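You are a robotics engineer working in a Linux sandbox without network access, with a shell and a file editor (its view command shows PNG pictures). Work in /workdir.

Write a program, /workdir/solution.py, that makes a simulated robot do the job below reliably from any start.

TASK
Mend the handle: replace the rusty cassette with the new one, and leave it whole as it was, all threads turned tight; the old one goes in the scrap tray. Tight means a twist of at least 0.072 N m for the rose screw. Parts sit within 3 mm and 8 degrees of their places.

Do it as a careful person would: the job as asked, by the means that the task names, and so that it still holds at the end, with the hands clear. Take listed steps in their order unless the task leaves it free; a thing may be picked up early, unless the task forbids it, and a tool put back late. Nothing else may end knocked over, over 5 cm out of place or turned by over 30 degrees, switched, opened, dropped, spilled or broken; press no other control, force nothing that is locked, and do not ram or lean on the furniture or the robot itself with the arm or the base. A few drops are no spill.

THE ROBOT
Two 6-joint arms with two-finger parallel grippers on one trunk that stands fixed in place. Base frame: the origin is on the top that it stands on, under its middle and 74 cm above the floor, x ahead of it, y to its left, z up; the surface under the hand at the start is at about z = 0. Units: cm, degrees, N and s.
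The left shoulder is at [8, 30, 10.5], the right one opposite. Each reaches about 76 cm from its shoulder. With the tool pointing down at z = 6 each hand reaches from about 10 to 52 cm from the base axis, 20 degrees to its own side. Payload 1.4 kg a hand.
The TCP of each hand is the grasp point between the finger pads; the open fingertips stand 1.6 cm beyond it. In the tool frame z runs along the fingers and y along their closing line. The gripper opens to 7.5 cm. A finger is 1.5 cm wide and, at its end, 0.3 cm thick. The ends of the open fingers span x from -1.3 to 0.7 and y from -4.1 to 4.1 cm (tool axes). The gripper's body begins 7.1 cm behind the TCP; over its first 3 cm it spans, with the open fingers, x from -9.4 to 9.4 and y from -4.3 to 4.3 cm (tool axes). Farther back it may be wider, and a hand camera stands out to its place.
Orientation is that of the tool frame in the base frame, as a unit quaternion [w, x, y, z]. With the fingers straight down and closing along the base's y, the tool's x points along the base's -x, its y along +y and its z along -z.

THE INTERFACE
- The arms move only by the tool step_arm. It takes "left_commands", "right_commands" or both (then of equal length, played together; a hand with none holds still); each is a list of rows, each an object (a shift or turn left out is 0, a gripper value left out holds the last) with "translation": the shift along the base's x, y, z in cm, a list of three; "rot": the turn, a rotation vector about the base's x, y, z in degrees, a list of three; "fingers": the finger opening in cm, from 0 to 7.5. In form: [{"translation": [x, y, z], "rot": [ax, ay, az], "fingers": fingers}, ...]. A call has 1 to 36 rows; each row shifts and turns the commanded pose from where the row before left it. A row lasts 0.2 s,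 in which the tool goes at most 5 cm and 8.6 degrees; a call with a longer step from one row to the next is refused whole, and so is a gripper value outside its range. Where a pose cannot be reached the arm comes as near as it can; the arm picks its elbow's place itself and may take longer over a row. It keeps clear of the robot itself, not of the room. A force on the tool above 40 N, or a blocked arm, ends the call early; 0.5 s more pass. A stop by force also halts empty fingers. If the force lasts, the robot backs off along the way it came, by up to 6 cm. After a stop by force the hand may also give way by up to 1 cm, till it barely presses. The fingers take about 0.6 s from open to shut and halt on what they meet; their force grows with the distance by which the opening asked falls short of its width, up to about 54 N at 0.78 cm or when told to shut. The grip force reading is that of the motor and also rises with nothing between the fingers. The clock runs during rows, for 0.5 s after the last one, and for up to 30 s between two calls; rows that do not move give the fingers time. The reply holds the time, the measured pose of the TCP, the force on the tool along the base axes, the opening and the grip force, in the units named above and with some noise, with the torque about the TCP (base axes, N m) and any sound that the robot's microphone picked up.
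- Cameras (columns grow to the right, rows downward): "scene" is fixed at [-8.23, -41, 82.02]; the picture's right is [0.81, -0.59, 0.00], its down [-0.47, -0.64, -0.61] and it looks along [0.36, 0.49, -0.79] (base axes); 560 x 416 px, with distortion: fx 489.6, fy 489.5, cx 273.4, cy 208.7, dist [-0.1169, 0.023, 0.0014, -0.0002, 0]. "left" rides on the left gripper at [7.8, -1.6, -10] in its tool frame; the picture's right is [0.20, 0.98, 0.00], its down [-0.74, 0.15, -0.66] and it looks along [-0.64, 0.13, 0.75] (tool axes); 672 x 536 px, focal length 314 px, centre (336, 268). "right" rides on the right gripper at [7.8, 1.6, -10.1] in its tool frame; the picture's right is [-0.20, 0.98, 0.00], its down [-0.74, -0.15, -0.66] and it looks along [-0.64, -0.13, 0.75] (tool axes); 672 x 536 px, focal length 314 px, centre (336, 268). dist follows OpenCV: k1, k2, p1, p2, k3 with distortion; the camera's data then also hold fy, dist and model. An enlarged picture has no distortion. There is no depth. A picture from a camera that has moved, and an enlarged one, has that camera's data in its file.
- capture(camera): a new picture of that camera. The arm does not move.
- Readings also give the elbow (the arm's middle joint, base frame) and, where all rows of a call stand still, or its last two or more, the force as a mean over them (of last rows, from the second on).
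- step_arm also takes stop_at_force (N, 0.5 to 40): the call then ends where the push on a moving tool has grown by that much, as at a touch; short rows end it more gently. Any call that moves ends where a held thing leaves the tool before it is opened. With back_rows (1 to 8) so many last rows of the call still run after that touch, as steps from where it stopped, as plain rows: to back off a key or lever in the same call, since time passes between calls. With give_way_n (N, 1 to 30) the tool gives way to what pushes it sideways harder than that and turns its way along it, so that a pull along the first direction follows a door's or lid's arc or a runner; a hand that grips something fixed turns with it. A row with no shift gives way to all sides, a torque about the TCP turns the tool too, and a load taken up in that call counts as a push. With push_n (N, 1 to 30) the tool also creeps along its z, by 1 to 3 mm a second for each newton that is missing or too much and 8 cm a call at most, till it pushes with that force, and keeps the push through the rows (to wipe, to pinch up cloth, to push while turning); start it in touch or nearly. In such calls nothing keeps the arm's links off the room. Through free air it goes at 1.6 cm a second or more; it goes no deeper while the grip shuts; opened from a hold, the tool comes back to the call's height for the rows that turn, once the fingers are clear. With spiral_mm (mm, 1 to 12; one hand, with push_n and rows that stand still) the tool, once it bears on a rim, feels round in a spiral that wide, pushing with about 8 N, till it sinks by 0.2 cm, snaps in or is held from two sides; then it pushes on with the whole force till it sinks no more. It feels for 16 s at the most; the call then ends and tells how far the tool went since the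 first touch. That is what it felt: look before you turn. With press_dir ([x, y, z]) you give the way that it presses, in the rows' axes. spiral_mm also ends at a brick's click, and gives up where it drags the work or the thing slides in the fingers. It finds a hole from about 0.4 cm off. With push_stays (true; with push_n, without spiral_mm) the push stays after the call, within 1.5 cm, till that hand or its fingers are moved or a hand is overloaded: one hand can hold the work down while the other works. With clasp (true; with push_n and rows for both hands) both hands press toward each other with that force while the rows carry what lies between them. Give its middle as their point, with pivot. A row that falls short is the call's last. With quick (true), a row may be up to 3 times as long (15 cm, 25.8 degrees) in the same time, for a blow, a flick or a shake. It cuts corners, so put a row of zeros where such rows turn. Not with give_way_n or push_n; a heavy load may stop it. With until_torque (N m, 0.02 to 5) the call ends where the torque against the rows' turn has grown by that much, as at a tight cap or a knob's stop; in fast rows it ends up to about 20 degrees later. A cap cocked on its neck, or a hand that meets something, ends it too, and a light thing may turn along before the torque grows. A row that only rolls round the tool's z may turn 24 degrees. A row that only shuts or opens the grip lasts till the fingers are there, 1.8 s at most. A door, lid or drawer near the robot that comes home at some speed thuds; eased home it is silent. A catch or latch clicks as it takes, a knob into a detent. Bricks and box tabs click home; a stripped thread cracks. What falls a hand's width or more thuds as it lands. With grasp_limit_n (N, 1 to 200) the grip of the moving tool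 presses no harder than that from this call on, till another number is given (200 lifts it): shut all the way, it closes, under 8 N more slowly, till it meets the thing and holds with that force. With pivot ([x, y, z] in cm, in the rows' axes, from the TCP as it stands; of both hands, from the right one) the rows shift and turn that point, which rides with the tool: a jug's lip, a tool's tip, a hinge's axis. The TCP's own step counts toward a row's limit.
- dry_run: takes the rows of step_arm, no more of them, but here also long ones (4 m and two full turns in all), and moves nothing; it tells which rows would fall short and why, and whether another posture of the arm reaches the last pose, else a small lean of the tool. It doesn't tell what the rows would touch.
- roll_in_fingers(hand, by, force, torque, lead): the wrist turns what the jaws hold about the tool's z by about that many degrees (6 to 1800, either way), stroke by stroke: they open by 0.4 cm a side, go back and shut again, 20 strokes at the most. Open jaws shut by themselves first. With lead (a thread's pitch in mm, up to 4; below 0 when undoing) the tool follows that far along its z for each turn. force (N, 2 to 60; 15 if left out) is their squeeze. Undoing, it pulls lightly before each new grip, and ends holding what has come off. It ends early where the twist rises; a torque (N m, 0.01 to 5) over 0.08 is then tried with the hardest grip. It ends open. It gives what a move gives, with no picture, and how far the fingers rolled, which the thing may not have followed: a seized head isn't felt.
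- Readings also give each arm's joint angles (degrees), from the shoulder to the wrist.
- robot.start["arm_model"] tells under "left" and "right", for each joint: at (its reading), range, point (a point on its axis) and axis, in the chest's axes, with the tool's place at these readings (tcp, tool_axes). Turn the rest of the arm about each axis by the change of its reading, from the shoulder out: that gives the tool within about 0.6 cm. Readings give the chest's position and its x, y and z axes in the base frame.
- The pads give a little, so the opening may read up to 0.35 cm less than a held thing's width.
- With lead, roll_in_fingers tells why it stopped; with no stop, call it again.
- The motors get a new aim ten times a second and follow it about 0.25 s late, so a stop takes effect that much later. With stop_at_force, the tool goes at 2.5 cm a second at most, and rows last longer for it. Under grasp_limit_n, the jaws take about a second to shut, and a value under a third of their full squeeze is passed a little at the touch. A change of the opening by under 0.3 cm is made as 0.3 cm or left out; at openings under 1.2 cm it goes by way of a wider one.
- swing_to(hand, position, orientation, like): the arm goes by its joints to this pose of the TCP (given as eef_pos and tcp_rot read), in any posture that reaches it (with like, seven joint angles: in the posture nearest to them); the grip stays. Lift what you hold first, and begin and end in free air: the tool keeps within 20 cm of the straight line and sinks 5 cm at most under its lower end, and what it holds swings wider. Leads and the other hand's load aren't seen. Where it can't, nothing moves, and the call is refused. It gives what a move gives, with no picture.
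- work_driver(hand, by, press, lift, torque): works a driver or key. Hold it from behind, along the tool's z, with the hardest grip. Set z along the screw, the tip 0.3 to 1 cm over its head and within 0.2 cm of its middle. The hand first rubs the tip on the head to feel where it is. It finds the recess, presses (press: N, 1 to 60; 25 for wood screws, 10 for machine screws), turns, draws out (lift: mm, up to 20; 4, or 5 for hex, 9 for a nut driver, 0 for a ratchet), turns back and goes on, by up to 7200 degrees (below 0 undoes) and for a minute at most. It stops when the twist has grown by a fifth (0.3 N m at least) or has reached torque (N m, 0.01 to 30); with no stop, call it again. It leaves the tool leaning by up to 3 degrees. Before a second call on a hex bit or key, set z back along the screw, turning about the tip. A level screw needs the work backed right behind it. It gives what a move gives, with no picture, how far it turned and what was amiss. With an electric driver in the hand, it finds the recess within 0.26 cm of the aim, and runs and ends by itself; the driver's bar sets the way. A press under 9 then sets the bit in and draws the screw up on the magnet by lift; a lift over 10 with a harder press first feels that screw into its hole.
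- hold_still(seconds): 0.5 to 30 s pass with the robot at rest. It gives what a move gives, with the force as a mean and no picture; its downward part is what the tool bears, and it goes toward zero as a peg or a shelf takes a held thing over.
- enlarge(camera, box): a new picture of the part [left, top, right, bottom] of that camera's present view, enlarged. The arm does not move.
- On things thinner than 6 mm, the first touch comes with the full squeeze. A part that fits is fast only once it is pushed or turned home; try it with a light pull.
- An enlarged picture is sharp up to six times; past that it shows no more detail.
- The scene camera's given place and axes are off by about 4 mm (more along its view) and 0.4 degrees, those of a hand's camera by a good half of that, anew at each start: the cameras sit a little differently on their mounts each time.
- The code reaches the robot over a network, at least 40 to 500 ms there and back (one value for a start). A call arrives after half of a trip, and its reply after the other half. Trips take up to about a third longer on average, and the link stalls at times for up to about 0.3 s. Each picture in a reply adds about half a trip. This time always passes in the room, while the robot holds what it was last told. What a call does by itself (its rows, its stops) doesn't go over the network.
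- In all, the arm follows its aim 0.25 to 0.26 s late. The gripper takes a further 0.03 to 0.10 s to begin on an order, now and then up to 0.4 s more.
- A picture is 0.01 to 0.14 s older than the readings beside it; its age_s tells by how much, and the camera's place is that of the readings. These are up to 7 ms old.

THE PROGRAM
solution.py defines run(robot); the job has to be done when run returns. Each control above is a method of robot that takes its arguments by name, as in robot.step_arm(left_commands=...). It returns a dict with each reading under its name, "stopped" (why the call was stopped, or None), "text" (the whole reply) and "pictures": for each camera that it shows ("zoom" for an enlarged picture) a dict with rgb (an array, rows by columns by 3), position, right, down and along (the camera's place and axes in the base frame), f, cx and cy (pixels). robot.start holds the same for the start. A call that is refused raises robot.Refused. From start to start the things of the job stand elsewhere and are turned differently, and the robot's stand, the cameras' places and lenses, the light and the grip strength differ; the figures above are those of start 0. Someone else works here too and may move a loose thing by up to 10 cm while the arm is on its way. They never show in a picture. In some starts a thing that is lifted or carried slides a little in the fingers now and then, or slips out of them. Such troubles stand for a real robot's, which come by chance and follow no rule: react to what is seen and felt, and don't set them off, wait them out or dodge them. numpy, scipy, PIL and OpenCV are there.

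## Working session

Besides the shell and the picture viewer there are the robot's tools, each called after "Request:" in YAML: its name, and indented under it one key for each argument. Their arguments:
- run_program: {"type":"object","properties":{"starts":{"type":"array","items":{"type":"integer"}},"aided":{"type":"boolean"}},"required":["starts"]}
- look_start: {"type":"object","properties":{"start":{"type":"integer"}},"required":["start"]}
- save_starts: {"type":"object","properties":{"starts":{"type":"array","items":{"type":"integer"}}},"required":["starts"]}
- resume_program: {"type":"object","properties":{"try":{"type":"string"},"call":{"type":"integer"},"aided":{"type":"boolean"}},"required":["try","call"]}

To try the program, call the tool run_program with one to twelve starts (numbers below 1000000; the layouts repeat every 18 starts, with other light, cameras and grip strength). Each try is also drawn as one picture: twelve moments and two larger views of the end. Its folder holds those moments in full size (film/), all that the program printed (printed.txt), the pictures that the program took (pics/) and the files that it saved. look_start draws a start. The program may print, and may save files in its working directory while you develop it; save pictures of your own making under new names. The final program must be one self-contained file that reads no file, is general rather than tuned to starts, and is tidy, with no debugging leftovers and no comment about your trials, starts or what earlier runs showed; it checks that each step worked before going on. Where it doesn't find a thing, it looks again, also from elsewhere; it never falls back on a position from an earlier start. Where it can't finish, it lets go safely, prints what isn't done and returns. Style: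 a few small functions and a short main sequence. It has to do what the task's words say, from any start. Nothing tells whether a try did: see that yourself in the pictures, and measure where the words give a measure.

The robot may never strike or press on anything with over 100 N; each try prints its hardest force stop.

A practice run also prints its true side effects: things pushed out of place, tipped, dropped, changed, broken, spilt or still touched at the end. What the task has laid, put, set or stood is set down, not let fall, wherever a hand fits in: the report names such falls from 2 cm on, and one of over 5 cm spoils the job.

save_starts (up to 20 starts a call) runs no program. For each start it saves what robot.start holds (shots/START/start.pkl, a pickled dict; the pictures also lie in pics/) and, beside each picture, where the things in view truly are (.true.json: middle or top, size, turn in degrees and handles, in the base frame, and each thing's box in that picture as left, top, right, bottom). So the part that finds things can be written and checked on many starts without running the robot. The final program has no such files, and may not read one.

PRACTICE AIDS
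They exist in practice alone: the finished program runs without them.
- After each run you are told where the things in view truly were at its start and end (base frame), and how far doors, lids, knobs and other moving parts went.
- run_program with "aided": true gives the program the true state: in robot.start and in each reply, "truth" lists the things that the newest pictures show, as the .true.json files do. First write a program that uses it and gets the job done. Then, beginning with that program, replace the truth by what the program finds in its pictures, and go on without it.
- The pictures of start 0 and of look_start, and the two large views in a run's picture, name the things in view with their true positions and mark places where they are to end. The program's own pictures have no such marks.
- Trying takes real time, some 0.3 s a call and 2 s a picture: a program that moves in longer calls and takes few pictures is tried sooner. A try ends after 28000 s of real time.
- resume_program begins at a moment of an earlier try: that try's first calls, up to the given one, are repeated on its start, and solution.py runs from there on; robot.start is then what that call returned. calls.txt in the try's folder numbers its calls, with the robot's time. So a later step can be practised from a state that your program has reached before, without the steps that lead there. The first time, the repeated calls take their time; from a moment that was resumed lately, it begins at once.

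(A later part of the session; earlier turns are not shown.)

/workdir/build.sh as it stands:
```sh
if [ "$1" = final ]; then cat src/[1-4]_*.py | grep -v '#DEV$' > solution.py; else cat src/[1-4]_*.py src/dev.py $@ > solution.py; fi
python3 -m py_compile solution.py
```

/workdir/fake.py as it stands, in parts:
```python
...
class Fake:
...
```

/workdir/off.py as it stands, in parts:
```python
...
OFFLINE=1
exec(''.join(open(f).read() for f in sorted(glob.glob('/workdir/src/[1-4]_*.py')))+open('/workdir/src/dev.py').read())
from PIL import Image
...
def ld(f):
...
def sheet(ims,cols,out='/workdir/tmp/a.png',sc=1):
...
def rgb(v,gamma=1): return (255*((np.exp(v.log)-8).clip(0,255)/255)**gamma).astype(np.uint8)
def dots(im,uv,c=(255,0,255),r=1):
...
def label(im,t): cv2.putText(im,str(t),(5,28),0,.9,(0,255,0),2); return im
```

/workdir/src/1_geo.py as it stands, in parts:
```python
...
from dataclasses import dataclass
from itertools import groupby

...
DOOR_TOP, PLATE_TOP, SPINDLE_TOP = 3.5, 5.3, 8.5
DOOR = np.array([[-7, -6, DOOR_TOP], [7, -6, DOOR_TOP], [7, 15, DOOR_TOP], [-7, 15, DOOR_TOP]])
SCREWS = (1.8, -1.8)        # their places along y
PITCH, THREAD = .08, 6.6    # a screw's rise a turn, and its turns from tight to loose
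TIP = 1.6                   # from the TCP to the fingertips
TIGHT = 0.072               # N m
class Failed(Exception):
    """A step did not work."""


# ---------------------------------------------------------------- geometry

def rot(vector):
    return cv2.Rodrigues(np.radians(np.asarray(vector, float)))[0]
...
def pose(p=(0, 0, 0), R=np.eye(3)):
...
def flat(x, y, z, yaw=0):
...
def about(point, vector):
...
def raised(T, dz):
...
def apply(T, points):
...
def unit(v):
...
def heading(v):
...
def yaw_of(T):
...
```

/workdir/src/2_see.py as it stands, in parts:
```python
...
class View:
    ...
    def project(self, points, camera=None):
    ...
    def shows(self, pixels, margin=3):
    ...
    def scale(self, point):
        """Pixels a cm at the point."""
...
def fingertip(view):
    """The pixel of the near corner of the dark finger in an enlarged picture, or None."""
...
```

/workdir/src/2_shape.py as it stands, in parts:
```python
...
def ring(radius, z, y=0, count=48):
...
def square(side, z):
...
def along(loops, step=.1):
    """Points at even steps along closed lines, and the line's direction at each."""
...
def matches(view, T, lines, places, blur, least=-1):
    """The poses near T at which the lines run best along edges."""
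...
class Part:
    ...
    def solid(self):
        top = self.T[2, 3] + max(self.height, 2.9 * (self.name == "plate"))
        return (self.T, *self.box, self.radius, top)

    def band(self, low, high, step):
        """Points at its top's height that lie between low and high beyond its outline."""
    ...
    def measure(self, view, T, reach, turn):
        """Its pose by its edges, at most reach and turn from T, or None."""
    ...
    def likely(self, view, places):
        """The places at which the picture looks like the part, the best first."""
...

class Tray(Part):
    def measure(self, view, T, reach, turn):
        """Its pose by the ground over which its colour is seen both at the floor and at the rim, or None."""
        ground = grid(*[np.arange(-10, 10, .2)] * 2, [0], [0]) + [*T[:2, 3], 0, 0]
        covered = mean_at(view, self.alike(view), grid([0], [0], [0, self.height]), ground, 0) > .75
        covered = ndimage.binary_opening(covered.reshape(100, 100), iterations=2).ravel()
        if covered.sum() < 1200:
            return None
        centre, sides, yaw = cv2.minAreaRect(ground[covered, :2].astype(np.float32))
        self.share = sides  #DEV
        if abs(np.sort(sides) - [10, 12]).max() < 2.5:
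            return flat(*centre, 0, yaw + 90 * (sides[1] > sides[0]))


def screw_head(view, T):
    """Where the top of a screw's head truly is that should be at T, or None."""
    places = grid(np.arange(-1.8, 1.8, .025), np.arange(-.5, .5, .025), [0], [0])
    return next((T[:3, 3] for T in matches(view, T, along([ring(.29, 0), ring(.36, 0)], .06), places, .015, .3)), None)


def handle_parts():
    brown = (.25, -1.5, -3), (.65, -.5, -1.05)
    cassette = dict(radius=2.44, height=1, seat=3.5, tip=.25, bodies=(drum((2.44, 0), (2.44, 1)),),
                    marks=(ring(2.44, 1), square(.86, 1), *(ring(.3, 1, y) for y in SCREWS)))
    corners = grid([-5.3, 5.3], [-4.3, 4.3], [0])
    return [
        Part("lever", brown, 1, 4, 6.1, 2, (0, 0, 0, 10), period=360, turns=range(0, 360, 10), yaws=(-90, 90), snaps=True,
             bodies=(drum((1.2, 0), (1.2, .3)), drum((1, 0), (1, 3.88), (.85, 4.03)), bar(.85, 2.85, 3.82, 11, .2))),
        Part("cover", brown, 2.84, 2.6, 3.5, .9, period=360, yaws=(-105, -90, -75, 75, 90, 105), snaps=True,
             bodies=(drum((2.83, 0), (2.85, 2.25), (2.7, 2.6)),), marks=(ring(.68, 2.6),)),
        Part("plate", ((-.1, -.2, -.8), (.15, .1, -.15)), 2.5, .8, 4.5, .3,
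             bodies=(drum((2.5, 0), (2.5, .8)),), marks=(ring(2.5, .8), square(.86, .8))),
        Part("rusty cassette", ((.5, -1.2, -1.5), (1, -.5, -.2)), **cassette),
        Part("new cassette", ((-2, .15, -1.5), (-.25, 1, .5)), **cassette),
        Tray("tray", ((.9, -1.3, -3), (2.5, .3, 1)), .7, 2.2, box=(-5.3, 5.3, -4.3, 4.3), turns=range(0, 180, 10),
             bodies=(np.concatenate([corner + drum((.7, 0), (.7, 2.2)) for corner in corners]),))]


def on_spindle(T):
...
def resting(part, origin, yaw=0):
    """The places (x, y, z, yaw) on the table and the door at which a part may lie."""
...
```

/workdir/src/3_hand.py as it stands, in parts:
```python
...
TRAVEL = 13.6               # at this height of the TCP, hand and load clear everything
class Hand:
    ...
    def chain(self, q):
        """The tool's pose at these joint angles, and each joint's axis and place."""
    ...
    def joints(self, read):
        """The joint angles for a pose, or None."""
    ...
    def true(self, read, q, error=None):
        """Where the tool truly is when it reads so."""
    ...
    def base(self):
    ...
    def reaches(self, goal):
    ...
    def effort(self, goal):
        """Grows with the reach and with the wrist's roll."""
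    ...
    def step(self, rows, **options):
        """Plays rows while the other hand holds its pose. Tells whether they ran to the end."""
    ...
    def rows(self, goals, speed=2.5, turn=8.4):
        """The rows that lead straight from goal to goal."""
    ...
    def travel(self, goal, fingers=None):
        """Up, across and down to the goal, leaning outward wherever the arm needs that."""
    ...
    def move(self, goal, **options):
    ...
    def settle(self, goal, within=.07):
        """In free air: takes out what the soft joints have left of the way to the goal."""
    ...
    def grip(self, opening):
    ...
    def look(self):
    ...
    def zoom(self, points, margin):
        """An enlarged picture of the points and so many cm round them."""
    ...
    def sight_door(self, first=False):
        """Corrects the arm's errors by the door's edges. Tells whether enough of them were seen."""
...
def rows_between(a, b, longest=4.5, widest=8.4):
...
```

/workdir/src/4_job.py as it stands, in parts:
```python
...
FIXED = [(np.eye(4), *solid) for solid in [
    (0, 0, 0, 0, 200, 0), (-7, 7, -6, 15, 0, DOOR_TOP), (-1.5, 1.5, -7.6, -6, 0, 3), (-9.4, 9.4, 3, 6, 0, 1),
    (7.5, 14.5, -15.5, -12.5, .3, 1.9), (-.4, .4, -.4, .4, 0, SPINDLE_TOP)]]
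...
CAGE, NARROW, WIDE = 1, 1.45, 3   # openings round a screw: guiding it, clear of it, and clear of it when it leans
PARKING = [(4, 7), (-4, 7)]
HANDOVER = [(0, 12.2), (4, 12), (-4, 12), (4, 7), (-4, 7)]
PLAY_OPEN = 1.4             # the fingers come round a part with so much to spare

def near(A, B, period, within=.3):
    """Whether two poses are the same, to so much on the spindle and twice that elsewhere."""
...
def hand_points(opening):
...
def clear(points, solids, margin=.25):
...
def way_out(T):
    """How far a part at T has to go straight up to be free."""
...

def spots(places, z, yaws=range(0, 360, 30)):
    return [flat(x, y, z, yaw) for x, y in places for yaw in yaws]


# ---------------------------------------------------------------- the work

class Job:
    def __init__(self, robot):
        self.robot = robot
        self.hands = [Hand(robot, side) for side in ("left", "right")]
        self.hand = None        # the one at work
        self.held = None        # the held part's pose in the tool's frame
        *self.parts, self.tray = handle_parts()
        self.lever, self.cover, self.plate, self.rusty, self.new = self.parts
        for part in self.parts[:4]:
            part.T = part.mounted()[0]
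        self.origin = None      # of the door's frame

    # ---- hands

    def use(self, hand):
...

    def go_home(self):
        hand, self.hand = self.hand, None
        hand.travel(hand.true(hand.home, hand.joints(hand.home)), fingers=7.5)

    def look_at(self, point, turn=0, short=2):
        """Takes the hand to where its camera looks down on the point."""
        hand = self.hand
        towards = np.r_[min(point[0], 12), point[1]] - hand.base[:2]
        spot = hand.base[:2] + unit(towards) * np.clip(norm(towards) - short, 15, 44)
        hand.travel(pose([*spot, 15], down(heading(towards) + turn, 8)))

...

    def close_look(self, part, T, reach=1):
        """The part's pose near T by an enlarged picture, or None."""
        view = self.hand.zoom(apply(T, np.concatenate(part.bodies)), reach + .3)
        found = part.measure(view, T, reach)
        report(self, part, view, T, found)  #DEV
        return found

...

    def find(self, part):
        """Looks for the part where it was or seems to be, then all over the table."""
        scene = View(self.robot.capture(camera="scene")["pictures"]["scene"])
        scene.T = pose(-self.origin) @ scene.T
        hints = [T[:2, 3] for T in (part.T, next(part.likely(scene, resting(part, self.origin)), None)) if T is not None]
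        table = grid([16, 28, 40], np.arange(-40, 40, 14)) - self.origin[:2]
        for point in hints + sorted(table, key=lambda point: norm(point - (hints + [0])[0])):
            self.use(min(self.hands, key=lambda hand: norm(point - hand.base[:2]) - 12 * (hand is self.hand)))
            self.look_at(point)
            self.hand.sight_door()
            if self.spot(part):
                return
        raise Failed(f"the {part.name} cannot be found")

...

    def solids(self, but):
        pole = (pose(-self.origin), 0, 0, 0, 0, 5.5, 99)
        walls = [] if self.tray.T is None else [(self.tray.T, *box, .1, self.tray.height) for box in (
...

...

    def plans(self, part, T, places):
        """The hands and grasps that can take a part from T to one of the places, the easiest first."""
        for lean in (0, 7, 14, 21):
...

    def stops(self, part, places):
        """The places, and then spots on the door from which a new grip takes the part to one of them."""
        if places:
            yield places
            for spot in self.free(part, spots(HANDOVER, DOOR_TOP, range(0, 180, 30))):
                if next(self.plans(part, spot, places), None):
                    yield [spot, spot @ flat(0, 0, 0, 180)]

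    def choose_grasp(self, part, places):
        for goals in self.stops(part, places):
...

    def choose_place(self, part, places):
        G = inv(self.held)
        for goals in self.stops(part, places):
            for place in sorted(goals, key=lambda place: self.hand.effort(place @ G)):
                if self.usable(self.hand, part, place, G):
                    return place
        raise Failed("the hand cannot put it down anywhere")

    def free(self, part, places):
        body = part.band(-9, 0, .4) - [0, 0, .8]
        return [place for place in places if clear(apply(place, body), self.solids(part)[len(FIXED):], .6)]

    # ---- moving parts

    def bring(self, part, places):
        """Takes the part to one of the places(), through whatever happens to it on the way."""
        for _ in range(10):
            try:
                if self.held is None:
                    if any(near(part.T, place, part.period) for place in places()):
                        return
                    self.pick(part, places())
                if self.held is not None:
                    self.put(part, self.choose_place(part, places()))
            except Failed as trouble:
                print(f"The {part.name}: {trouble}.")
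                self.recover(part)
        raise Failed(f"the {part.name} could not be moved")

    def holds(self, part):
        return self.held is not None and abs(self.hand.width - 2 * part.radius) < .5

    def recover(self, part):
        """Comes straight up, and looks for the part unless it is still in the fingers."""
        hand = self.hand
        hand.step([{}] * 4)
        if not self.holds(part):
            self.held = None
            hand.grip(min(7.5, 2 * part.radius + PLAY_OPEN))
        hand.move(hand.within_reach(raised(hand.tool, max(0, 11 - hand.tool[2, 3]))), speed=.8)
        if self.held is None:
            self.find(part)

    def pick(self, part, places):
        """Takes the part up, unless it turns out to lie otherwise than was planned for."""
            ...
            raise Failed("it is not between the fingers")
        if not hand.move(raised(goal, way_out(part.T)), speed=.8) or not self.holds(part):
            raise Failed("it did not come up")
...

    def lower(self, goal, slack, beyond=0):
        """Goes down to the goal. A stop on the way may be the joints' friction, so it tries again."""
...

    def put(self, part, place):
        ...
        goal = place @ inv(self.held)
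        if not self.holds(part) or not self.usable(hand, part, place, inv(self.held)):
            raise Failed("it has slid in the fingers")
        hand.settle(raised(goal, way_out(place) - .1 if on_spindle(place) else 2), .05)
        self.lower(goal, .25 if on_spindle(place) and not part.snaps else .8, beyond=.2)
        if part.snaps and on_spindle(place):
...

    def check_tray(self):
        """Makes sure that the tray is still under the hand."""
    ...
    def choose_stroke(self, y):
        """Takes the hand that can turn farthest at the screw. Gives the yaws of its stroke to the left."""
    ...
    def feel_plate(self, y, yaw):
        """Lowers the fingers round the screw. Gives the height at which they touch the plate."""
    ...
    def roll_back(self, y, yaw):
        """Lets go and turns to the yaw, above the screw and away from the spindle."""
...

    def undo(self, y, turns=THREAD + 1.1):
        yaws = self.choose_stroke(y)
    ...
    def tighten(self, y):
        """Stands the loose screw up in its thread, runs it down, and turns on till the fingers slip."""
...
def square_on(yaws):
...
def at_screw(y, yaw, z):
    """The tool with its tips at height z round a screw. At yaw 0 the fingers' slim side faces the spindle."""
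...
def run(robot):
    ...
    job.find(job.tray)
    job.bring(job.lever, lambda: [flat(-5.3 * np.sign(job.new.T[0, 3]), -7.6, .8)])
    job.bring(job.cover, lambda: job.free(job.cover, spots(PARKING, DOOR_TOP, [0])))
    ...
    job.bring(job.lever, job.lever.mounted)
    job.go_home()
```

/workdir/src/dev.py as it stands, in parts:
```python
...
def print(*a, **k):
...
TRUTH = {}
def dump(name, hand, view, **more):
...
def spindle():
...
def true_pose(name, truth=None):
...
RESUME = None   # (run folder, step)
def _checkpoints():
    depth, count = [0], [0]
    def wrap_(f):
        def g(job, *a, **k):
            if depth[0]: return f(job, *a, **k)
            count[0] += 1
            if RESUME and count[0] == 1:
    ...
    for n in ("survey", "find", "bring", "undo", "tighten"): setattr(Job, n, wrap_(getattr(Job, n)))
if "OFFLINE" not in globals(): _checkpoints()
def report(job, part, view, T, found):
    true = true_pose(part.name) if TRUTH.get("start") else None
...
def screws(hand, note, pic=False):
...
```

```bash
cd /workdir; python3 - <<'E'
s=open('src/4_job.py').read()
def rep(a,b,n=1):
    global s
    assert s.count(a)>=1,a
    s=s.replace(a,b)
def block(a,b,new):
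    global s
    i=s.index(a); j=s.index(b,i); s=s[:i]+new+s[j:]
block('PARKING = ','PLAY_OPEN','')
rep('''def spots(places, z, yaws=range(0, 360, 30)):
    return [flat(x, y, z, yaw) for x, y in places for yaw in yaws]
''','''def spots(places, z, yaws=range(0, 360, 30)):
    return [flat(x, y, z, yaw) for x, y in places for yaw in yaws]


def corners():
    """Places on the door's corners where the plate's screws hang free on both sides."""
    inward = np.sign(DOOR.mean(0) - DOOR)
    return [flat(*(corner + .56 * way), heading(way) + turn) for corner, way in zip(DOOR, inward) for turn in (0, 180)]
''')
block('    def go_home','    def look_at','''    def use_nearest(self, point):
        if self.held is None:
            self.use(min(self.hands, key=lambda hand: norm(point - hand.base[:2]) - 8 * (hand is self.hand)))

    def go_home(self):
        hand, self.hand = self.hand, None
        hand.travel(hand.true(hand.home, hand.joints(hand.home)), fingers=7.5)

''')
block('    def close_look','    def find','''    def close_look(self, part, T, reach=1, turn=10):
        """The part's pose near T by an enlarged picture, or None."""
        view = self.hand.zoom(apply(T, np.concatenate(part.bodies)), reach + .3)
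        found = part.measure(view, T, reach, turn)
        report(self, part, view, T, found)  #DEV
        return found if found is not None and found[2, 3] > T[2, 3] - .8 else None

    def spot(self, part):
        """Looks for the part from where the hand is. Tells whether it was found."""
        view, known = self.hand.look(), part.T is not None
        report(self, part, view, None, None)  #DEV
        guesses = part.likely(view, resting(part, self.origin, yaw_of(part.T) if known else 0))
        if known:
            guesses = [T for T in (part.T, *part.mounted()[:1]) if view.shows(view.project(T[:3, 3]))] + guesses
        for T in guesses:
            T = self.close_look(part, T, 1.2, 44 if part is self.plate else 90)
            if T is not None and not any(norm((other.T - T)[:3, 3]) < .5 for other in self.others(part)):
                part.T = T
                return True
        return False

''')
rep('''        hints = [T[:2, 3] for T in (part.T, next(part.likely(scene, resting(part, self.origin)), None)) if T is not None]''',
'''        hints = [T[:2, 3] for T in (part.T, *part.likely(scene, resting(part, self.origin))[:1]) if T is not None]''')
rep('''            self.use(min(self.hands, key=lambda hand: norm(point - hand.base[:2]) - 12 * (hand is self.hand)))
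            self.look_at(point)''','''            self.use_nearest(point)
            self.look_at(point)''')
block('    def solids','    def plans','''    def others(self, part):
        return [other for other in self.parts if other is not part and other.T is not None]

    def solids(self, part):
        """What stands in the way of a hand that moves the part."""
        pole = (pose(-self.origin), 0, 0, 0, 0, 5.5, 99)
        walls = [] if self.tray.T is None else [(self.tray.T, *box, .1, self.tray.height) for box in (
            (-6, 6, 5, 5), (-6, 6, -5, -5), (6, 6, -5, 5), (-6, -6, -5, 5))]
        return FIXED + [pole] + walls + [other.solid() for other in self.others(part)]

    def parking(self, part):
        """The free places on the door at which the part can be left."""
        if part is self.lever:
            places = spots([(-5.6, -7.6), (5.6, -7.6)], .8, [0])
        elif part is self.plate:
            places = corners()
        else:
            places = spots([(4, 7), (-4, 7), (0, 11.8)], DOOR_TOP, range(0, 360, 30))
        body = part.band(-9, 0, .4)
        solids = [(*other.solid()[:-2], other.radius + 2 * (other is self.new), 99) for other in self.others(part)
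                  if not on_spindle(other.T)]
        return [place for place in places if clear(apply(place, body), solids, .5)] or places

    def usable(self, hand, part, T, G, spare=1):
        """Whether the hand, with the grasp G, can take the part up from T or leave it there."""
        tool = T @ G
        farther = pose(spare * np.r_[unit(tool[:2, 3] - hand.base[:2]), 0]) @ tool
        lift = TRAVEL - tool[2, 3] if part is self.plate else way_out(T)
        return (clear(apply(tool, hand_points(2 * part.radius + PLAY_OPEN)), self.solids(part), .3 * spare)
                and hand.reaches(tool) and hand.reaches(raised(farther, lift)))

''')
block('    def stops','    def choose_grasp','''    def stops(self, part, places):
        """The places, and then spots on the door from which a new grip takes the part to one of them."""
        yield places
        for spot in self.parking(part):
            if next(self.plans(part, spot, places), None):
                yield [spot]

''')
block('    def choose_place','    # ---- moving parts','''    def choose_place(self, part, places):
        G = inv(self.held)
        for goals in chain(self.stops(part, places), [self.parking(part)]):
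            for place in sorted(goals, key=lambda place: self.hand.effort(place @ G) + 9 * sum(
                    near(place, failed, 360) for failed in self.failed_at)):
                if self.usable(self.hand, part, place, G, spare=0):
                    return place
        raise Failed("the hand cannot put it down anywhere")

''')
block('    def bring','    def holds','''    def bring(self, part, places):
        """Takes the part to one of the places(), through whatever happens to it on the way."""
        self.failed_at, laid = [], False
        for _ in range(10):
            try:
                if self.held is None:
                    if (laid or not part.snaps) and any(near(part.T, place, part.period) for place in places()):
                        return
                    self.pick(part, places())
                if self.held is not None:
                    laid, place = False, self.choose_place(part, places())
                    self.failed_at.append(place)
                    self.put(part, place)
                    laid = True
            except Failed as trouble:
                print(f"The {part.name}: {trouble}.")
                self.recover(part)
                if isinstance(trouble, Stuck) and part is self.plate:
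                    for y in SCREWS:
                        self.undo(y, 2)
        raise Failed(f"the {part.name} could not be moved")

    def park(self, part):
        self.bring(part, lambda: self.parking(part))

    def mount(self, part):
        self.bring(part, part.mounted)

''')
block('''        if not hand.move(raised(goal, way_out(part.T)), speed=.8)''','    def lower','''        for force in (40, 40) if part.snaps else (15, 25):
            if hand.move(raised(goal, way_out(part.T)), speed=.8, stop_at_force=force) or not self.holds(part):
                break
        else:
            hand.move(goal, speed=.4, stop_at_force=8)
            self.held = None
            raise Stuck("it does not come off")
        print("   lifted", hand.width, hand.force, (inv(raised(goal, way_out(part.T))) @ hand.tool)[:3, 3])  #DEV
        if not self.holds(part):
            raise Failed("it has slipped out of the fingers")

''')
rep('''        if not self.holds(part) or not self.usable(hand, part, place, inv(self.held)):
            raise Failed("it has slid in the fingers")
        hand.settle(raised(goal, way_out(place) - .1 if on_spindle(place) else 2), .05)
''','''        if not self.holds(part) or not self.usable(hand, part, place, inv(self.held), spare=-.5):
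            raise Failed("it has slid in the fingers")
        hand.settle(raised(goal, way_out(place) - .1 if on_spindle(place) else 2), .05)
        if part is self.plate and on_spindle(place):
            goal = self.line_up_screws(goal)
''')
rep('''    def check_tray(self):''','''    def line_up_screws(self, goal):
        """Slides the plate onto the spindle and turns it till its screws hang over their threads."""
        self.lower(raised(goal, 2), .3)
        self.hand.settle(raised(goal, 2), .15)
        for _ in range(3):
            first, second = self.heads(self.hand.tool[2, 3] - goal[2, 3] + TIGHT_TOP)
            turn = np.degrees((first[0] - second[0]) / np.ptp(SCREWS))
            print("   line up", first, second, round(turn, 1), self.hand.force); screws(self.hand, "hanging")  #DEV
            if not .5 < abs(turn) < 12:
                break
            goal = flat(0, 0, 0, np.clip(turn, -4, 4)) @ goal
            self.hand.step(rows_between(self.hand.aim, about(self.hand.aim[:3, 3], [0, 0, np.clip(turn, -4, 4)]) @ self.hand.aim) + [{}])
            self.hand.aim = about(self.hand.aim[:3, 3], [0, 0, np.clip(turn, -4, 4)]) @ self.hand.aim
        return goal

    def heads(self, top):
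        """How far each screw's head seems to be from where it is when it stands upright with its top at that height."""
        places = np.array([[0, y, top] for y in SCREWS])
        view = self.hand.zoom(places, 1.5)
        dump("heads", self.hand, view, top=top)  #DEV
        return [screw_head(view, pose(place)) - place for place in places]

    def check_tray(self):''')
rep('''        self.origin = None      # of the door's frame
''','''        self.origin = None      # of the door's frame
        self.failed_at = []     # where it was tried to put the part at hand
''')
block('''    job.bring(job.lever, lambda''','''    job.go_home()''','''    job.park(job.lever)
    job.park(job.cover)
    for y in SCREWS:
        job.undo(y)
    job.park(job.plate)
    job.bring(job.rusty, lambda: [job.tray.T @ spot for spot in spots([(0, 0)], .4)])
    job.mount(job.new)
    job.mount(job.plate)
    for y in SCREWS:
        job.tighten(y)
    job.mount(job.cover)
    job.mount(job.lever)
''')
rep("turns=THREAD + 1.1","turns=THREAD + 1.4")
open('src/4_job.py','w').write(s)

s=open('src/1_geo.py').read()
rep('from itertools import groupby','from itertools import chain, groupby')
rep('''    """A step did not work."""
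''','''    """A step did not work."""


class Stuck(Failed):
    """A part does not come off."""
''')
rep('''TIP = 1.6 ''','''TIGHT_TOP, LOOSE_TOP = 5.7, 6.2   # the height of a screw's top
TIP = 1.6 ''')
open('src/1_geo.py','w').write(s)

s=open('src/2_shape.py').read()
rep('''should be at T, or None."""''','''should be at T; not a number if none is seen."""''')
rep('''    return next((T[:3, 3] for T in matches(view, T, along([ring(.29, 0), ring(.36, 0)], .06), places, .015, .3)), None)''',
'''    found = matches(view, T, along([ring(.29, 0), ring(.36, 0)], .06), places, .015, .4)
    return next(found, T * np.nan)[:3, 3]''')
rep('''        top = self.T[2, 3] + max(self.height, 2.9 * (self.name == "plate"))
        return (self.T, *self.box, self.radius, top)''','''        return (self.T, *self.box, self.radius, self.T[2, 3] + max(self.height, 1.7))''')
rep('''period=360, yaws=(-105, -90, -75, 75, 90, 105), snaps=True''','''period=360, snaps=True''')
rep('''2.5, .8, 4.5, .3,
''','''2.5, .8, 4.5, .3,
             yaws=(*range(-45, 46, 15), *range(135, 226, 15)),
''')
rep('''class Tray(Part):
''','''class Tray(Part):
    def mounted(self):
        return []

''')
open('src/2_shape.py','w').write(s)
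E
cat fake.py | head -60; cat ff.sh; grep -n "def hover" -A3 src/3_hand.py
```

```text
from off import *
import io,contextlib
def truth_of(s):
    T={}
    for f in glob.glob(f'shots/{s}/pics/*.true.json'):
        for t in json.load(open(f))['things']:
            if 'centre' in t: T[t['name']]=t
    if 'new cassette' not in T: T['new cassette']=dict(name='new cassette',centre=[30,-33,.5],yaw=40,foot_top_z=[0,1])
    return list(T.values())
class Fake:
    Refused=RuntimeError
    def __init__(s,n):
        s.start=pickle.load(open(f'shots/{n}/start.pkl','rb')); s.start['truth']=truth_of(n)
        s.h={k:Hand(s,k) for k in('left','right')}; s.T={k:h.read.copy() for k,h in s.h.items()}; s.w=dict(left=7.5,right=7.5); s.t=0; s.bad=0; s.q={k:h.q for k,h in s.h.items()}
    def step_arm(s,left_commands,right_commands,**o):
        stop=None
        for k,rows in(('left',left_commands),('right',right_commands)):
            for r in rows:
                t,v=np.array(r.get('translation',[0,0,0.])),np.array(r.get('rot',[0,0,0.]))
                pure=norm(t)==0 and norm(v)>0 and abs(abs(unit(v)@s.T[k][:3,2])-1)<1e-4
                assert norm(t)<=5 and norm(v)<=(25.8 if o.get('quick') else 8.6),(t,v)
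                s.T[k]=pose(s.T[k][:3,3]+t,rot(v)@s.T[k][:3,:3])
                if 'fingers' in r:
                    s.w[k]=r['fingers']
                    if r['fingers']==0:
                        f=sys._getframe()
                        while f and 'part' not in f.f_locals: f=f.f_back
                        s.w[k]=2*f.f_locals['part'].radius if f else .77
                if norm(t)+norm(v)>0:
                    q=s.h[k].joints(s.T[k]); h=s.h[k]
                    if q is None or min((q-h.range[:,0]).min(),(h.range[:,1]-q).min())<-1: s.bad+=1; print('      BAD',k,s.T[k][:3,3],q)
                    else: s.q[k]=q
                if o.get('stop_at_force')==4 and s.T[k][2,3]<PLATE_TOP+TIP and norm(t)>0: stop='touch'; break
        s.t+=.2*len(rows)+.9
        r=dict(stopped=stop,time_s=s.t)
        for k in s.T:
            x,y,z,w=Rotation.from_matrix(s.T[k][:3,:3]).as_quat(); q=s.q[k]
            r.update({k+'_tcp_rot':[w,x,y,z],k+'_eef_pos':s.T[k][:3,3],k+'_joint angles':[*q[:2],0,*q[2:]],k+'_grip_width':s.w[k],k+'_force':[0,0,0],k+'_moment':[0,0,0]})
        return r
def sd(self,first=False): self.origin[:]=spindle(); return True
Hand.sight_door=sd; Hand.sight_tip=lambda *a:True; Hand.zoom=Hand.look=lambda *a:None
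exec(open('stub.py').read())
Job.locate=Job.see_held=lambda *a:None
for n in map(int,sys.argv[1:]):
    f=Fake(n); o=io.StringIO(); t=time.time()
    with contextlib.redirect_stdout(o):
        try: run(f)
        except Failed as e: print('FAILED',e)
    print('==',n,'sim',round(f.t),'cpu',round(time.time()-t),'bad',f.bad)
    print('\n'.join(l[:100] for l in o.getvalue().split('\n') if l[:4] in('PLAN','SCRE','FAIL')or'BAD'in l)[:2500])
export OMP_NUM_THREADS=1; (timeout 500 python3 fake.py $1 > tmp/f1.txt 2>&1 & timeout 500 python3 fake.py $2 > tmp/f2.txt 2>&1; wait); cat tmp/f1.txt tmp/f2.txt | cut -c1-75 | sed 's/PLAN //; s/ cassette//; s/  */ /g; s/\] .*/]/' | awk '/^==/{printf "\n%s\n",$0;next}{printf "%s | ",$0}'
116:    def hover(self, T, height):
117-        return self.within_reach(raised(T, height - T[2, 3]))
118-
119-    # ---- moving
```

```bash
cd /workdir; python3 - <<'E'
s=open('src/4_job.py').read()
i=s.index('    def line_up_screws'); j=s.index('    def heads')
s=s[:i]+'''    def line_up_screws(self, goal):
        """Slides the plate onto the spindle. Gives the goal, turned so that the screws hang over their threads."""
        self.lower(raised(goal, 2), .3)
        turn = 0
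        for _ in range(3):
            self.hand.settle(flat(0, 0, 2, turn) @ goal, .15)
            first, second = self.heads(TIGHT_TOP + (self.hand.tool - goal)[2, 3])
            askew = np.degrees((first[0] - second[0]) / np.ptp(SCREWS))
            print("   line up", first, second, round(askew, 1), self.hand.force); screws(self.hand, "hanging")  #DEV
            if not .7 < abs(askew) < 20:
                break
            turn = np.clip(turn + askew, -5, 5)
        return flat(0, 0, 0, turn) @ goal

'''+s[j:]
open('src/4_job.py','w').write(s)
s=open('fake.py').read()
s=s.replace("exec(open('stub.py').read())\nJob.locate=Job.see_held=lambda *a:None","""def find(job,part): part.T=true_pose(part.name,TRUTH['start'])
def survey(job):
    job.origin=spindle()
    for h in job.hands: h.origin=job.origin
Job.find=find; Job.survey=survey; Job.heads=lambda *a:np.zeros((2,3)); Job.check_tray=Job.snap_home=lambda *a:None
def screws(*a,**k): pass
Job.tighten=Job.undo=lambda *a:None
Job.locate=Job.see_held=lambda *a:None""").replace("('PLAN','SCRE','FAIL')","('PLAN','SCRE','FAIL','   t','The ')")
s=s.replace("f=Fake(n);","f=Fake(n); os.chdir('/workdir/tmp');").replace("    print('==',n,","    os.chdir('/workdir'); print('==',n,")
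open('fake.py','w').write(s)
E
cat > ff.sh <<'E'
export OMP_NUM_THREADS=1; (timeout 550 python3 fake.py $1 > tmp/f1.txt 2>&1 & timeout 550 python3 fake.py $2 > tmp/f2.txt 2>&1; wait); cat tmp/f1.txt tmp/f2.txt | cut -c1-75 | sed -E 's/PLAN //; s/ cassette//; s/ +/ /g; s/(lean [0-9]+).*/\1/; s/(\] -?[0-9]+ yaw -?[0-9]+).*/\1/; s/yaw //; s/lean 0//; s/([0-9])\.[0-9]* /\1 /g; s/ [0-9.]+ *\]/]/' | awk '/^==/{printf "\n%s\n",$0;next}{printf "%s|",$0}'
E
sh ff.sh "0 1 2 3 4 5 6 7 8" "9 10 11 12 13 14 15 16 17"
```

```text
Traceback (most recent call last):| File "/workdir/fake.py", line 53, in <module>| try: run(f)| ~~~^^^| File "<string>", line 1263, in run| File "<string>", line 1005, in mount| File "<string>", line 991, in bring| File "<string>", line 1074, in put| File "<string>", line 1093, in line_up_screws| File "<string>", line 1342, in screws|KeyError: 'now'|Traceback (most recent call last):| File "/workdir/fake.py", line 53, in <module>| try: run(f)| ~~~^^^| File "<string>", line 1263, in run| File "<string>", line 1005, in mount| File "<string>", line 991, in bring| File "<string>", line 1074, in put| File "<string>", line 1093, in line_up_screws| File "<string>", line 1342, in screws|KeyError: 'now'|
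```

```bash
cd /workdir; sed -i 's/^def screws(\*a,\*\*k): pass/import off; off.screws=lambda *a,**k:None/' fake.py; sh ff.sh "0 1 2 3 4 5 6 7 8" "9 10 11 12 13 14 15 16 17"
```

```text
== 0 sim 181 cpu 2 bad 0
lever right 90 | to [-5 -7] 0 90|cover right 45 | to [-4 7] 30 75|plate right 45 | to [ 6 -5] -45 0|rusty left -75 lean 14| to [10 28] 44 -31|new right -5 | to [0 0] -180 45|plate right 0 | to [0 0] 0 45|cover right 75 | to [0 0] 0 45|lever right 90 | to [0 0] 0 90|
== 1 sim 200 cpu 1 bad 0
lever right 90 | to [-5 -7] 0 90|cover right 60 | to [-4 7] 0 60|plate left -165 | to [-6 14] -225 -30|rusty left -15 | to [10 30] 14 -1|new right 24 | to [0 0] -180 45|plate left -30 | to [0 0] 0 -165|cover right 60 | to [0 0] 0 60|lever right 90 | to [0 0] 0 90|
== 2 sim 207 cpu 67 bad 0
lever right 90 | to [-5 -7] 0 90|cover right 15 | to [-4 7] 30 45|plate right 30 | to [-6 14] -45 -15|rusty right 30 | to [ 0 11] 0 30|rusty left -75 lean 21| to [16 25] 38 -37|new right -43 | to [0 0] 0 60|plate right -15 | to [0 0] 0 30|cover right 45 | to [0 0] 0 15|lever right 90 | to [0 0] 0 90|
== 3 sim 179 cpu 3 bad 0
lever right 90 | to [-5 -7] 0 90|cover right 30 | to [-4 7] 30 60|plate right 45 | to [ 6 -5] -45 0|rusty right 45 lean 21| to [ 8 35] 22 67|new right -28 | to [0 0] 0 -30|plate right 0 | to [0 0] 0 45|cover right 60 | to [0 0] 0 30|lever right 90 | to [0 0] 0 90|
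== 4 sim 202 cpu 1 bad 0
lever right 90 | to [-5 -7] 0 90|cover right 60 | to [-4 7] 0 60|plate left -165 | to [-6 14] -225 -30|rusty left -90 | to [ 8 23] 69 -21|new right 84 | to [0 0] 0 45|plate left -30 | to [0 0] 0 -165|cover right 60 | to [0 0] 0 60|lever right 90 | to [0 0] 0 90|
== 5 sim 184 cpu 2 bad 0
lever right 90 | to [-5 -7] 0 90|cover right 45 | to [-4 7] 0 45|plate right 0 | to [ 6 -5] -45 -45|rusty left -60 lean 14| to [13 31] 45 -15|new right -27 | to [0 0] 0 45|plate right -60 | to [0 0] 0 -15|cover right 45 | to [0 0] 0 45|lever right 90 | to [0 0] 0 90|
== 6 sim 182 cpu 2 bad 0
lever right 90 | to [-5 -7] 0 90|cover right 45 | to [-4 7] 0 45|plate right 0 | to [ 6 -5] -45 -45|rusty left -60 lean 14| to [14 17] 36 -24|new right 62 | to [0 0] -180 30|plate right -45 | to [0 0] 0 0|cover right 45 | to [0 0] 0 45|lever right 90 | to [0 0] 0 90|
== 7 sim 186 cpu 2 bad 0
lever right 90 | to [-5 -7] 0 90|cover right 45 | to [-4 7] 0 45|plate right 0 | to [ 6 -5] -45 -45|rusty left -60 lean 14| to [12 30] 41 -19|new right 20 | to [0 0] -180 -255|plate right -60 | to [0 0] 0 -15|cover right 45 | to [0 0] 0 45|lever right 90 | to [0 0] 0 90|
== 8 sim 200 cpu 1 bad 0
lever right 90 | to [-5 -7] 0 90|cover right 60 | to [-4 7] 0 60|plate left -165 | to [-6 14] -225 -30|rusty left -90 | to [12 30] 83 -7|new right 26 | to [0 0] -180 30|plate left -30 | to [0 0] 0 -165|cover right 60 | to [0 0] 0 60|lever right 90 | to [0 0] 0 90|
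== 9 sim 184 cpu 3 bad 0
lever right 90 | to [ 5 -7] 0 90|cover right 45 | to [-4 7] 0 45|plate right 45 lean 14| to [-6 14] -45 0|rusty left -45 lean 14| to [ 8 27] 34 -11|new right -83 | to [0 0] 0 30|plate right 0 lean 14| to [0 0] 0 45|cover right 45 | to [0 0] 0 45|lever right 90 | to [0 0] 0 90|
== 10 sim 181 cpu 3 bad 0
lever right 90 | to [-5 -7] 0 90|cover right 45 | to [-4 7] 0 45|plate right 30 | to [ 6 -5] -45 -15|rusty left -60 lean 21| to [10 31] 51 -9|new right -270 | to [0 0] -180 15|plate right -30 | to [0 0] 0 15|cover right 45 | to [0 0] 0 45|lever right 90 | to [0 0] 0 90|
== 11 sim 201 cpu 1 bad 0
lever right 90 | to [-5 -7] 0 90|cover right 60 | to [-4 7] 0 60|plate left -165 | to [-6 14] -225 -30|rusty left -90 | to [ 8 32] 90 0|new right 78 | to [0 0] -180 45|plate left -30 | to [0 0] 0 -165|cover right 60 | to [0 0] 0 60|lever right 90 | to [0 0] 0 90|
== 12 sim 175 cpu 1 bad 0
lever right 90 | to [-5 -7] 0 90|cover right 15 | to [-4 7] 30 45|plate right 15 | to [ 6 14] 45 60|rusty right 15 | to [10 23] 30 45|new right -3 | to [0 0] 0 30|plate right 60 | to [0 0] 0 15|cover right 45 | to [0 0] 0 15|lever right 90 | to [0 0] 0 90|
== 13 sim 203 cpu 9 bad 0
lever right 90 | to [-5 -7] 0 90|cover right 15 | to [-4 7] 30 45|plate right 45 | to [ 6 -5] -45 0|rusty right 30 | to [4 7] 0 30|rusty left -45 lean 21| to [ 8 32] 20 -25|new right 44 | to [0 0] 0 -15|plate right 0 | to [0 0] 0 45|cover right 45 | to [0 0] 0 15|lever right 90 | to [0 0] 0 90|
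== 14 sim 183 cpu 2 bad 0
lever right 90 | to [-5 -7] 0 90|cover right 45 | to [-4 7] 0 45|plate right 0 | to [ 6 -5] -45 -45|rusty left -60 lean 14| to [12 33] 53 -7|new right 69 | to [0 0] -180 0|plate right -60 | to [0 0] 0 -15|cover right 45 | to [0 0] 0 45|lever right 90 | to [0 0] 0 90|
== 15 sim 200 cpu 1 bad 0
lever right 90 | to [-5 -7] 0 90|cover right 60 | to [-4 7] 0 60|plate left -165 | to [-6 14] -225 -30|rusty left -90 | to [13 32] 87 -3|new right 33 | to [0 0] 0 15|plate left -30 | to [0 0] 0 -165|cover right 60 | to [0 0] 0 60|lever right 90 | to [0 0] 0 90|
== 16 sim 195 cpu 1 bad 0
lever left -90 lean 7| to [-5 -7] 0 -90|cover left -90 | to [ 0 11] 60 -30|plate left -135 | to [-6 14] -225 0|rusty left -45 | to [16 29] 46 1|new right 8 | to [0 0] 0 -195|plate left -30 | to [0 0] 0 -165|cover left -30 | to [0 0] 0 -90|lever left -90 lean 7| to [0 0] 0 -90|
== 17 sim 203 cpu 10 bad 0
lever right 90 | to [-5 -7] 0 90|cover right 15 | to [-4 7] 30 45|plate right 45 | to [ 6 -5] -45 0|rusty right 30 | to [4 7] 0 30|rusty left -60 lean 21| to [17 29] 32 -28|new right 44 | to [0 0] -180 15|plate right 0 | to [0 0] 0 45|cover right 45 | to [0 0] 0 15|lever right 90 | to [0 0] 0 90|
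```

```bash
cd /workdir; cat > x3.py <<'E'
RESUME=("028_start11",6)
def undo(job, y, turns=0):
    yaws = job.choose_stroke(y)
    hand = job.hand
    level = job.feel_plate(y, square_on(yaws))
    st = yaws[np.argmax(abs(yaws) < 52):]
    job.roll_back(y, st[0])
    hand.step(hand.rows([at_screw(y, st[0], level)], .8) + [{}], quick=True)
    def pic(note):
        print(note, (hand.tool - at_screw(y, 0, level))[:3, 3], hand.force, hand.width)
        dump("stroke", hand, hand.zoom([0, y, 5.7], 1.5))
    pic("down")
    hand.grip(0); pic("shut")
    for yaw in st[1:]:
        hand.step(hand.rows([at_screw(y, yaw, level)], turn=25) + [{}], quick=True); pic(f"yaw {yaw}")
    for yaw in (80, 40, 0, -48, -88):
        job.roll_back(y, yaw); print()
        e, c, l = hand.error.copy(), hand.cov.copy(), hand.learnt_at
        hand.sight_door()
        hand.error, hand.cov, hand.learnt_at = e, c, l
    raise Failed("end")
Job.undo = lambda job, y: (Job.find(job, None) if 0 else undo(job, y))
_run = run
def run(robot):
    try: _run(robot); print("RESULT done", TRUTH["t"])
    except Failed as e: print("RESULT failed", e, TRUTH["t"])
E
python3 - <<'E'
s=open('/workdir/src/dev.py').read()
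s=s.replace('if "OFFLINE" not in globals(): _checkpoints()\n','')
open('/workdir/src/dev.py','w').write(s)
open('/workdir/src/dev_end.py','w').write('''_checkpoints()
_run = run
def run(robot):
    try: _run(robot); print("RESULT ended", TRUTH["t"])
    except Failed as e: print("RESULT failed", e, TRUTH["t"])
''')
s=open('/workdir/x3.py').read()
s=s[:s.index('Job.undo =')]+'Job.undo = undo\n'
open('/workdir/x3.py','w').write(s)
E
sed -i 's#src/dev.py $@ >#src/dev.py $@ src/dev_end.py >#' build.sh; sh build.sh x3.py; grep STEP runs/028_start11/log.txt
```

```text
=== STEP 1 survey after call None t None
=== STEP 2 find after call 17 t 31.5
=== STEP 3 find after call 22 t 36.3
=== STEP 4 bring after call 28 t 45.9
=== STEP 5 bring after call 51 t 84.0
=== STEP 6 undo after call 71 t 119.9
```

Request:
resume_program:
  try: "028_start11"
  call: 71
  aided: true

```text
start 11: the program ran to its end; ended at 176 s after 37 calls; force stops 0; side effects: none; picture: runs/029_start11/film.png
truly, at the start (base frame, cm): new cassette middle [18.8, -15.7, 0.5], turned 123.0 degrees; rose cover middle [28.0, -2.5, 4.8], turned -90.0 degrees; door lever middle [28.0, 2.4, 8.1], turned -90.0 degrees; handle scrap top [36.3, 30.4, 0.4], turned -90.0 degrees; scrap tray middle [36.3, 30.4, 1.1], turned -90.0 degrees; cross screwdriver middle [20.8, 21.8, 1.5], turned -56.0 degrees; door handle leaflet middle [60.0, -3.4, 13.3], turned -94.0 degrees
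truly, at the end (base frame, cm): new cassette middle [18.8, -15.7, 0.5], turned 123.0 degrees; rose plate middle [28.0, -2.5, 4.9], turned -90.0 degrees; rose screw middle [28.0, -0.7, 4.2], turned -90.0 degrees; rose screw middle [28.0, -4.3, 4.2], turned -90.0 degrees; rose cover middle [23.9, 4.5, 4.8], turned -91.0 degrees; door lever middle [33.4, -5.2, 2.8], turned -90.0 degrees; rusty cassette middle [28.0, -2.5, 4.0], turned -90.0 degrees; handle scrap top [36.3, 30.4, 0.4], turned -90.0 degrees; scrap tray middle [36.3, 30.4, 1.1], turned -90.0 degrees; cross screwdriver middle [20.8, 21.8, 1.5], turned -56.0 degrees; door handle leaflet middle [60.0, -3.4, 13.3], turned -94.0 degrees
RESULT failed end 175.5
```

```bash
cd /workdir; cut -c1-200 runs/029_start11/log.txt; cat > t.py <<'E'
from off import *
ims=[]
for f in sorted(glob.glob('runs/029_start11/d*_stroke.pkl')):
    d=ld(f); v=d['view']; im=rgb(v,.7)
    dots(im,v.project(ring(.36,5.7,1.8,16))); dots(im,v.project(square(.8,8.3)),(0,255,255),2)
    for s in (1,-1): dots(im,v.project(apply(d['tool'],[[x,s*(d['width']/2+.15),TIP] for x in (.57,0,-.55)])),(0,255,0),3)
    ims.append(label(im,f[17:-4]))
sheet(ims,3,sc=.7)
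E
python3 t.py
```

```text
=== STEP 6 undo after call 71 t 119.9
   door right 3 of 3 0.7 [-0.07 -0.   -0.02] [-0.    0.1   0.02]
before         [([-9.2, -13.2, 0.5], 0, 0.0, 123.0), ([0.0, 0.0, 4.9], 0, 4.5, -90.0), ([0.0, 1.8, 4.2], 0, 2.8), ([0.0, -1.8, 4.2], 0, 2.8)] [0.2 1.  0.2]
   stop: stopped in row 9 (right hand): the force on the tool changed by as much as was a [-0.    1.78  6.78]
   touch [ 0.1 -0.2  1.9] [-0.    1.78  6.78]
  | back [0.12 0.02 0.01] [ 0.7  1.5 -0.2]down [ 0.1  -0.05  0.32] [0.6 1.3 6. ] 1.41
shut [-0.03  0.03  0.3 ] [0.98 1.41 6.02] 0.0
yaw -25.0 [-0.03 -0.    0.33] [-0.7  0.1  3.6] 0.0
yaw -4.0 [ 0.06 -0.01  0.33] [0.8 1.1 6.5] 0.0
yaw 17.0 [0.11 0.   0.32] [-0.7 -0.9  6.8] 0.0
yaw 38.0 [0.27 0.08 0.37] [0.6 0.8 5.3] 0.0
yaw 59.0 [0.37 0.24 0.38] [0.8 1.4 5.2] 0.0
yaw 80.0 [0.42 0.4  0.36] [-1.4 -0.2  4.1] 0.0
  | back [0.15 0.04 0.02] [0.3 1.  0.3]
   door right 3 of 3 2.2 [-0.03 -0.2  -0.01] [-0.15  0.1   0.08]
  | back [ 0.03  0.04 -0.01] [ 0.1 -0.8 -0.4]
   door right 3 of 3 1.9 [-0.07 -0.1  -0.05] [-0.05  0.09  0.03]
  | back [ 0.06 -0.04 -0.01] [0.5 1.6 0.3]
   door right 3 of 3 0.5 [ 0.03 -0.01 -0.04] [-0.03 -0.04  0.03]
  | back [ 0.01 -0.03 -0.07] [0.3 0.5 0.1]
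   door right 3 of 3 3.0 [0.13 0.   0.05] [ 0.01 -0.13 -0.03]
  | back [ 0.08 -0.01  0.  ] [-0.1  1.2  1.1]
   door right 4 of 4 3.8 [ 0.14 -0.1   0.11] [-0.02 -0.16 -0.04]
RESULT failed end 175.5
```

View /workdir/tmp/a.png

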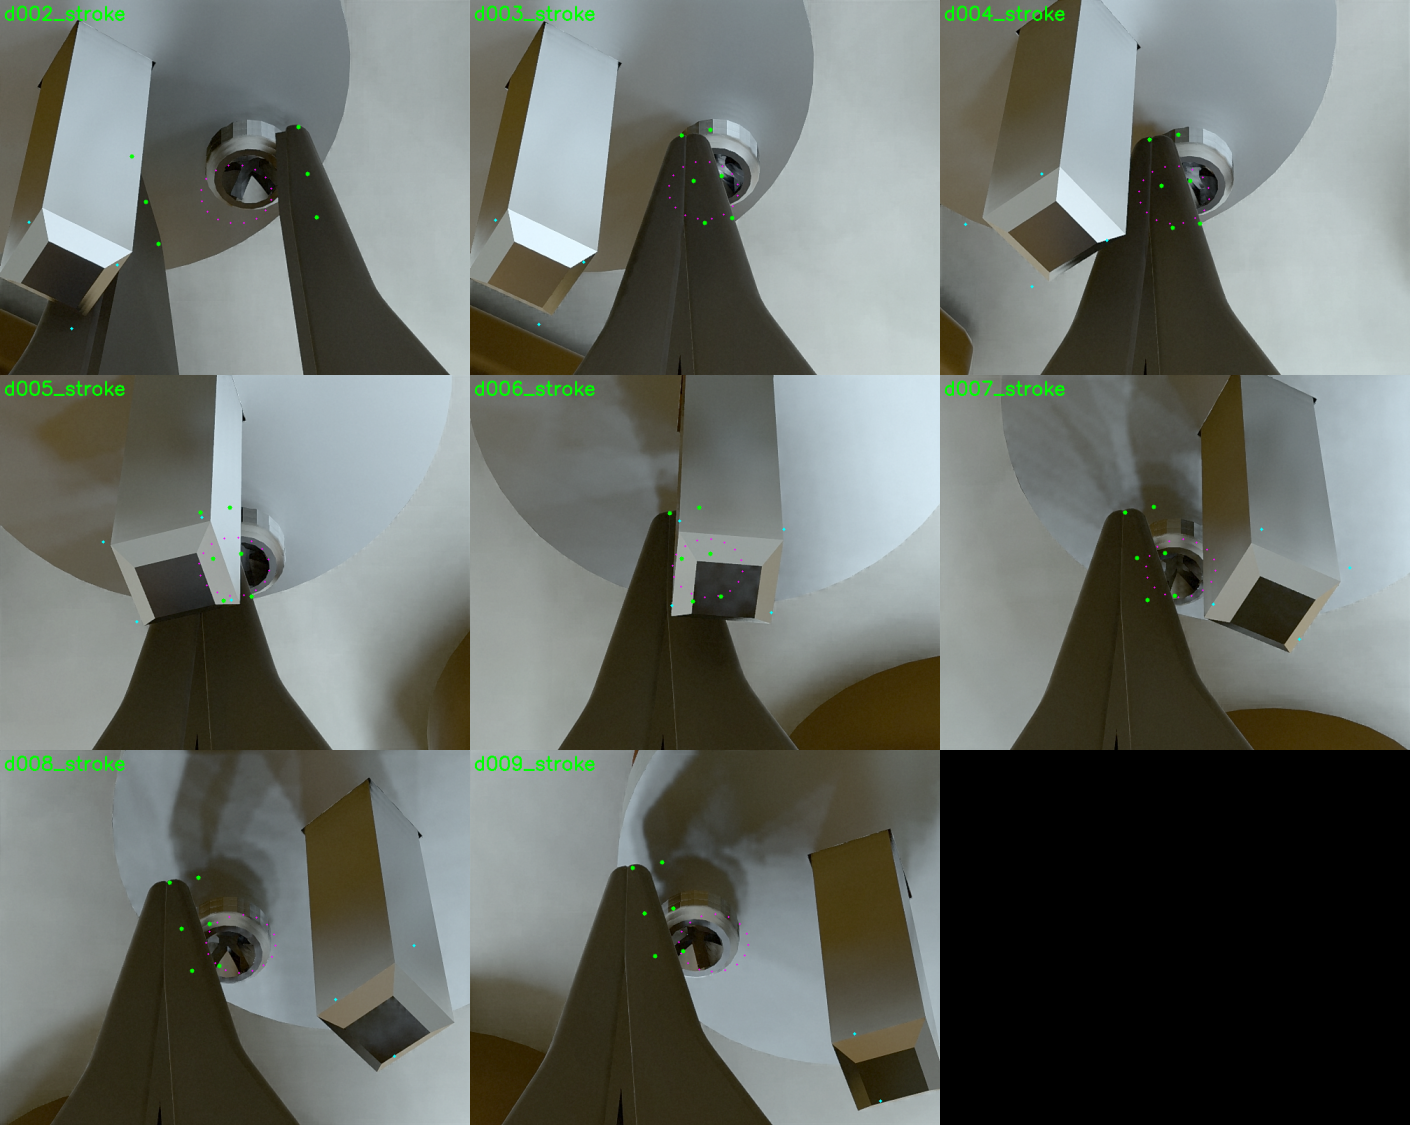

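```bash
cd /workdir; cat > t.py <<'E'
from off import *
ims=[]
for r in sorted(glob.glob('runs/028_start*')):
    out=[]
    for f in sorted(glob.glob(r+'/d*_tip.pkl')):
        d=ld(f); v=d['view']; out.append(fingertip(v) is not None)
    print(r[9:],out)
    for f in sorted(glob.glob(r+'/d*_screw.pkl'))[:1]:
        d=ld(f); v=d['view']; 
        for s in (1,-1):
            c=apply(d['tool'],[.57,s*(d['width']/2+.15),TIP]); u=v.project(c); k=v.scale(c)*.6
            im=cv2.warpAffine(rgb(v,.6),np.array([[90/k,0,90-u[0]*90/k],[0,90/k,90-u[1]*90/k]]),(180,180),flags=cv2.INTER_CUBIC)
            dots(im,(v.project(apply(d['tool'],[[x,s*(d['width']/2+t),TIP] for x in (.57,.3,0) for t in (0,.3)]))-u)*90/k+90,(0,255,0),2)
            ims.append(label(im,r[14:]))
sheet(ims,8)
E
python3 t.py
```

```text
start1 [False, False, True, False]
start10 [False, True, True, False]
start11 [False, False, True, False]
start12 [False, True, True, False]
start14 [False, False, True, False]
start16 [False, False, True, False]
start17 [False, False, True, False]
start2 [False, True, False, False]
start5 [False, True, True, False]
start6 [False, True, True, False]
start8 [False, False, True, False]
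start9 [False, True, True, False]
```

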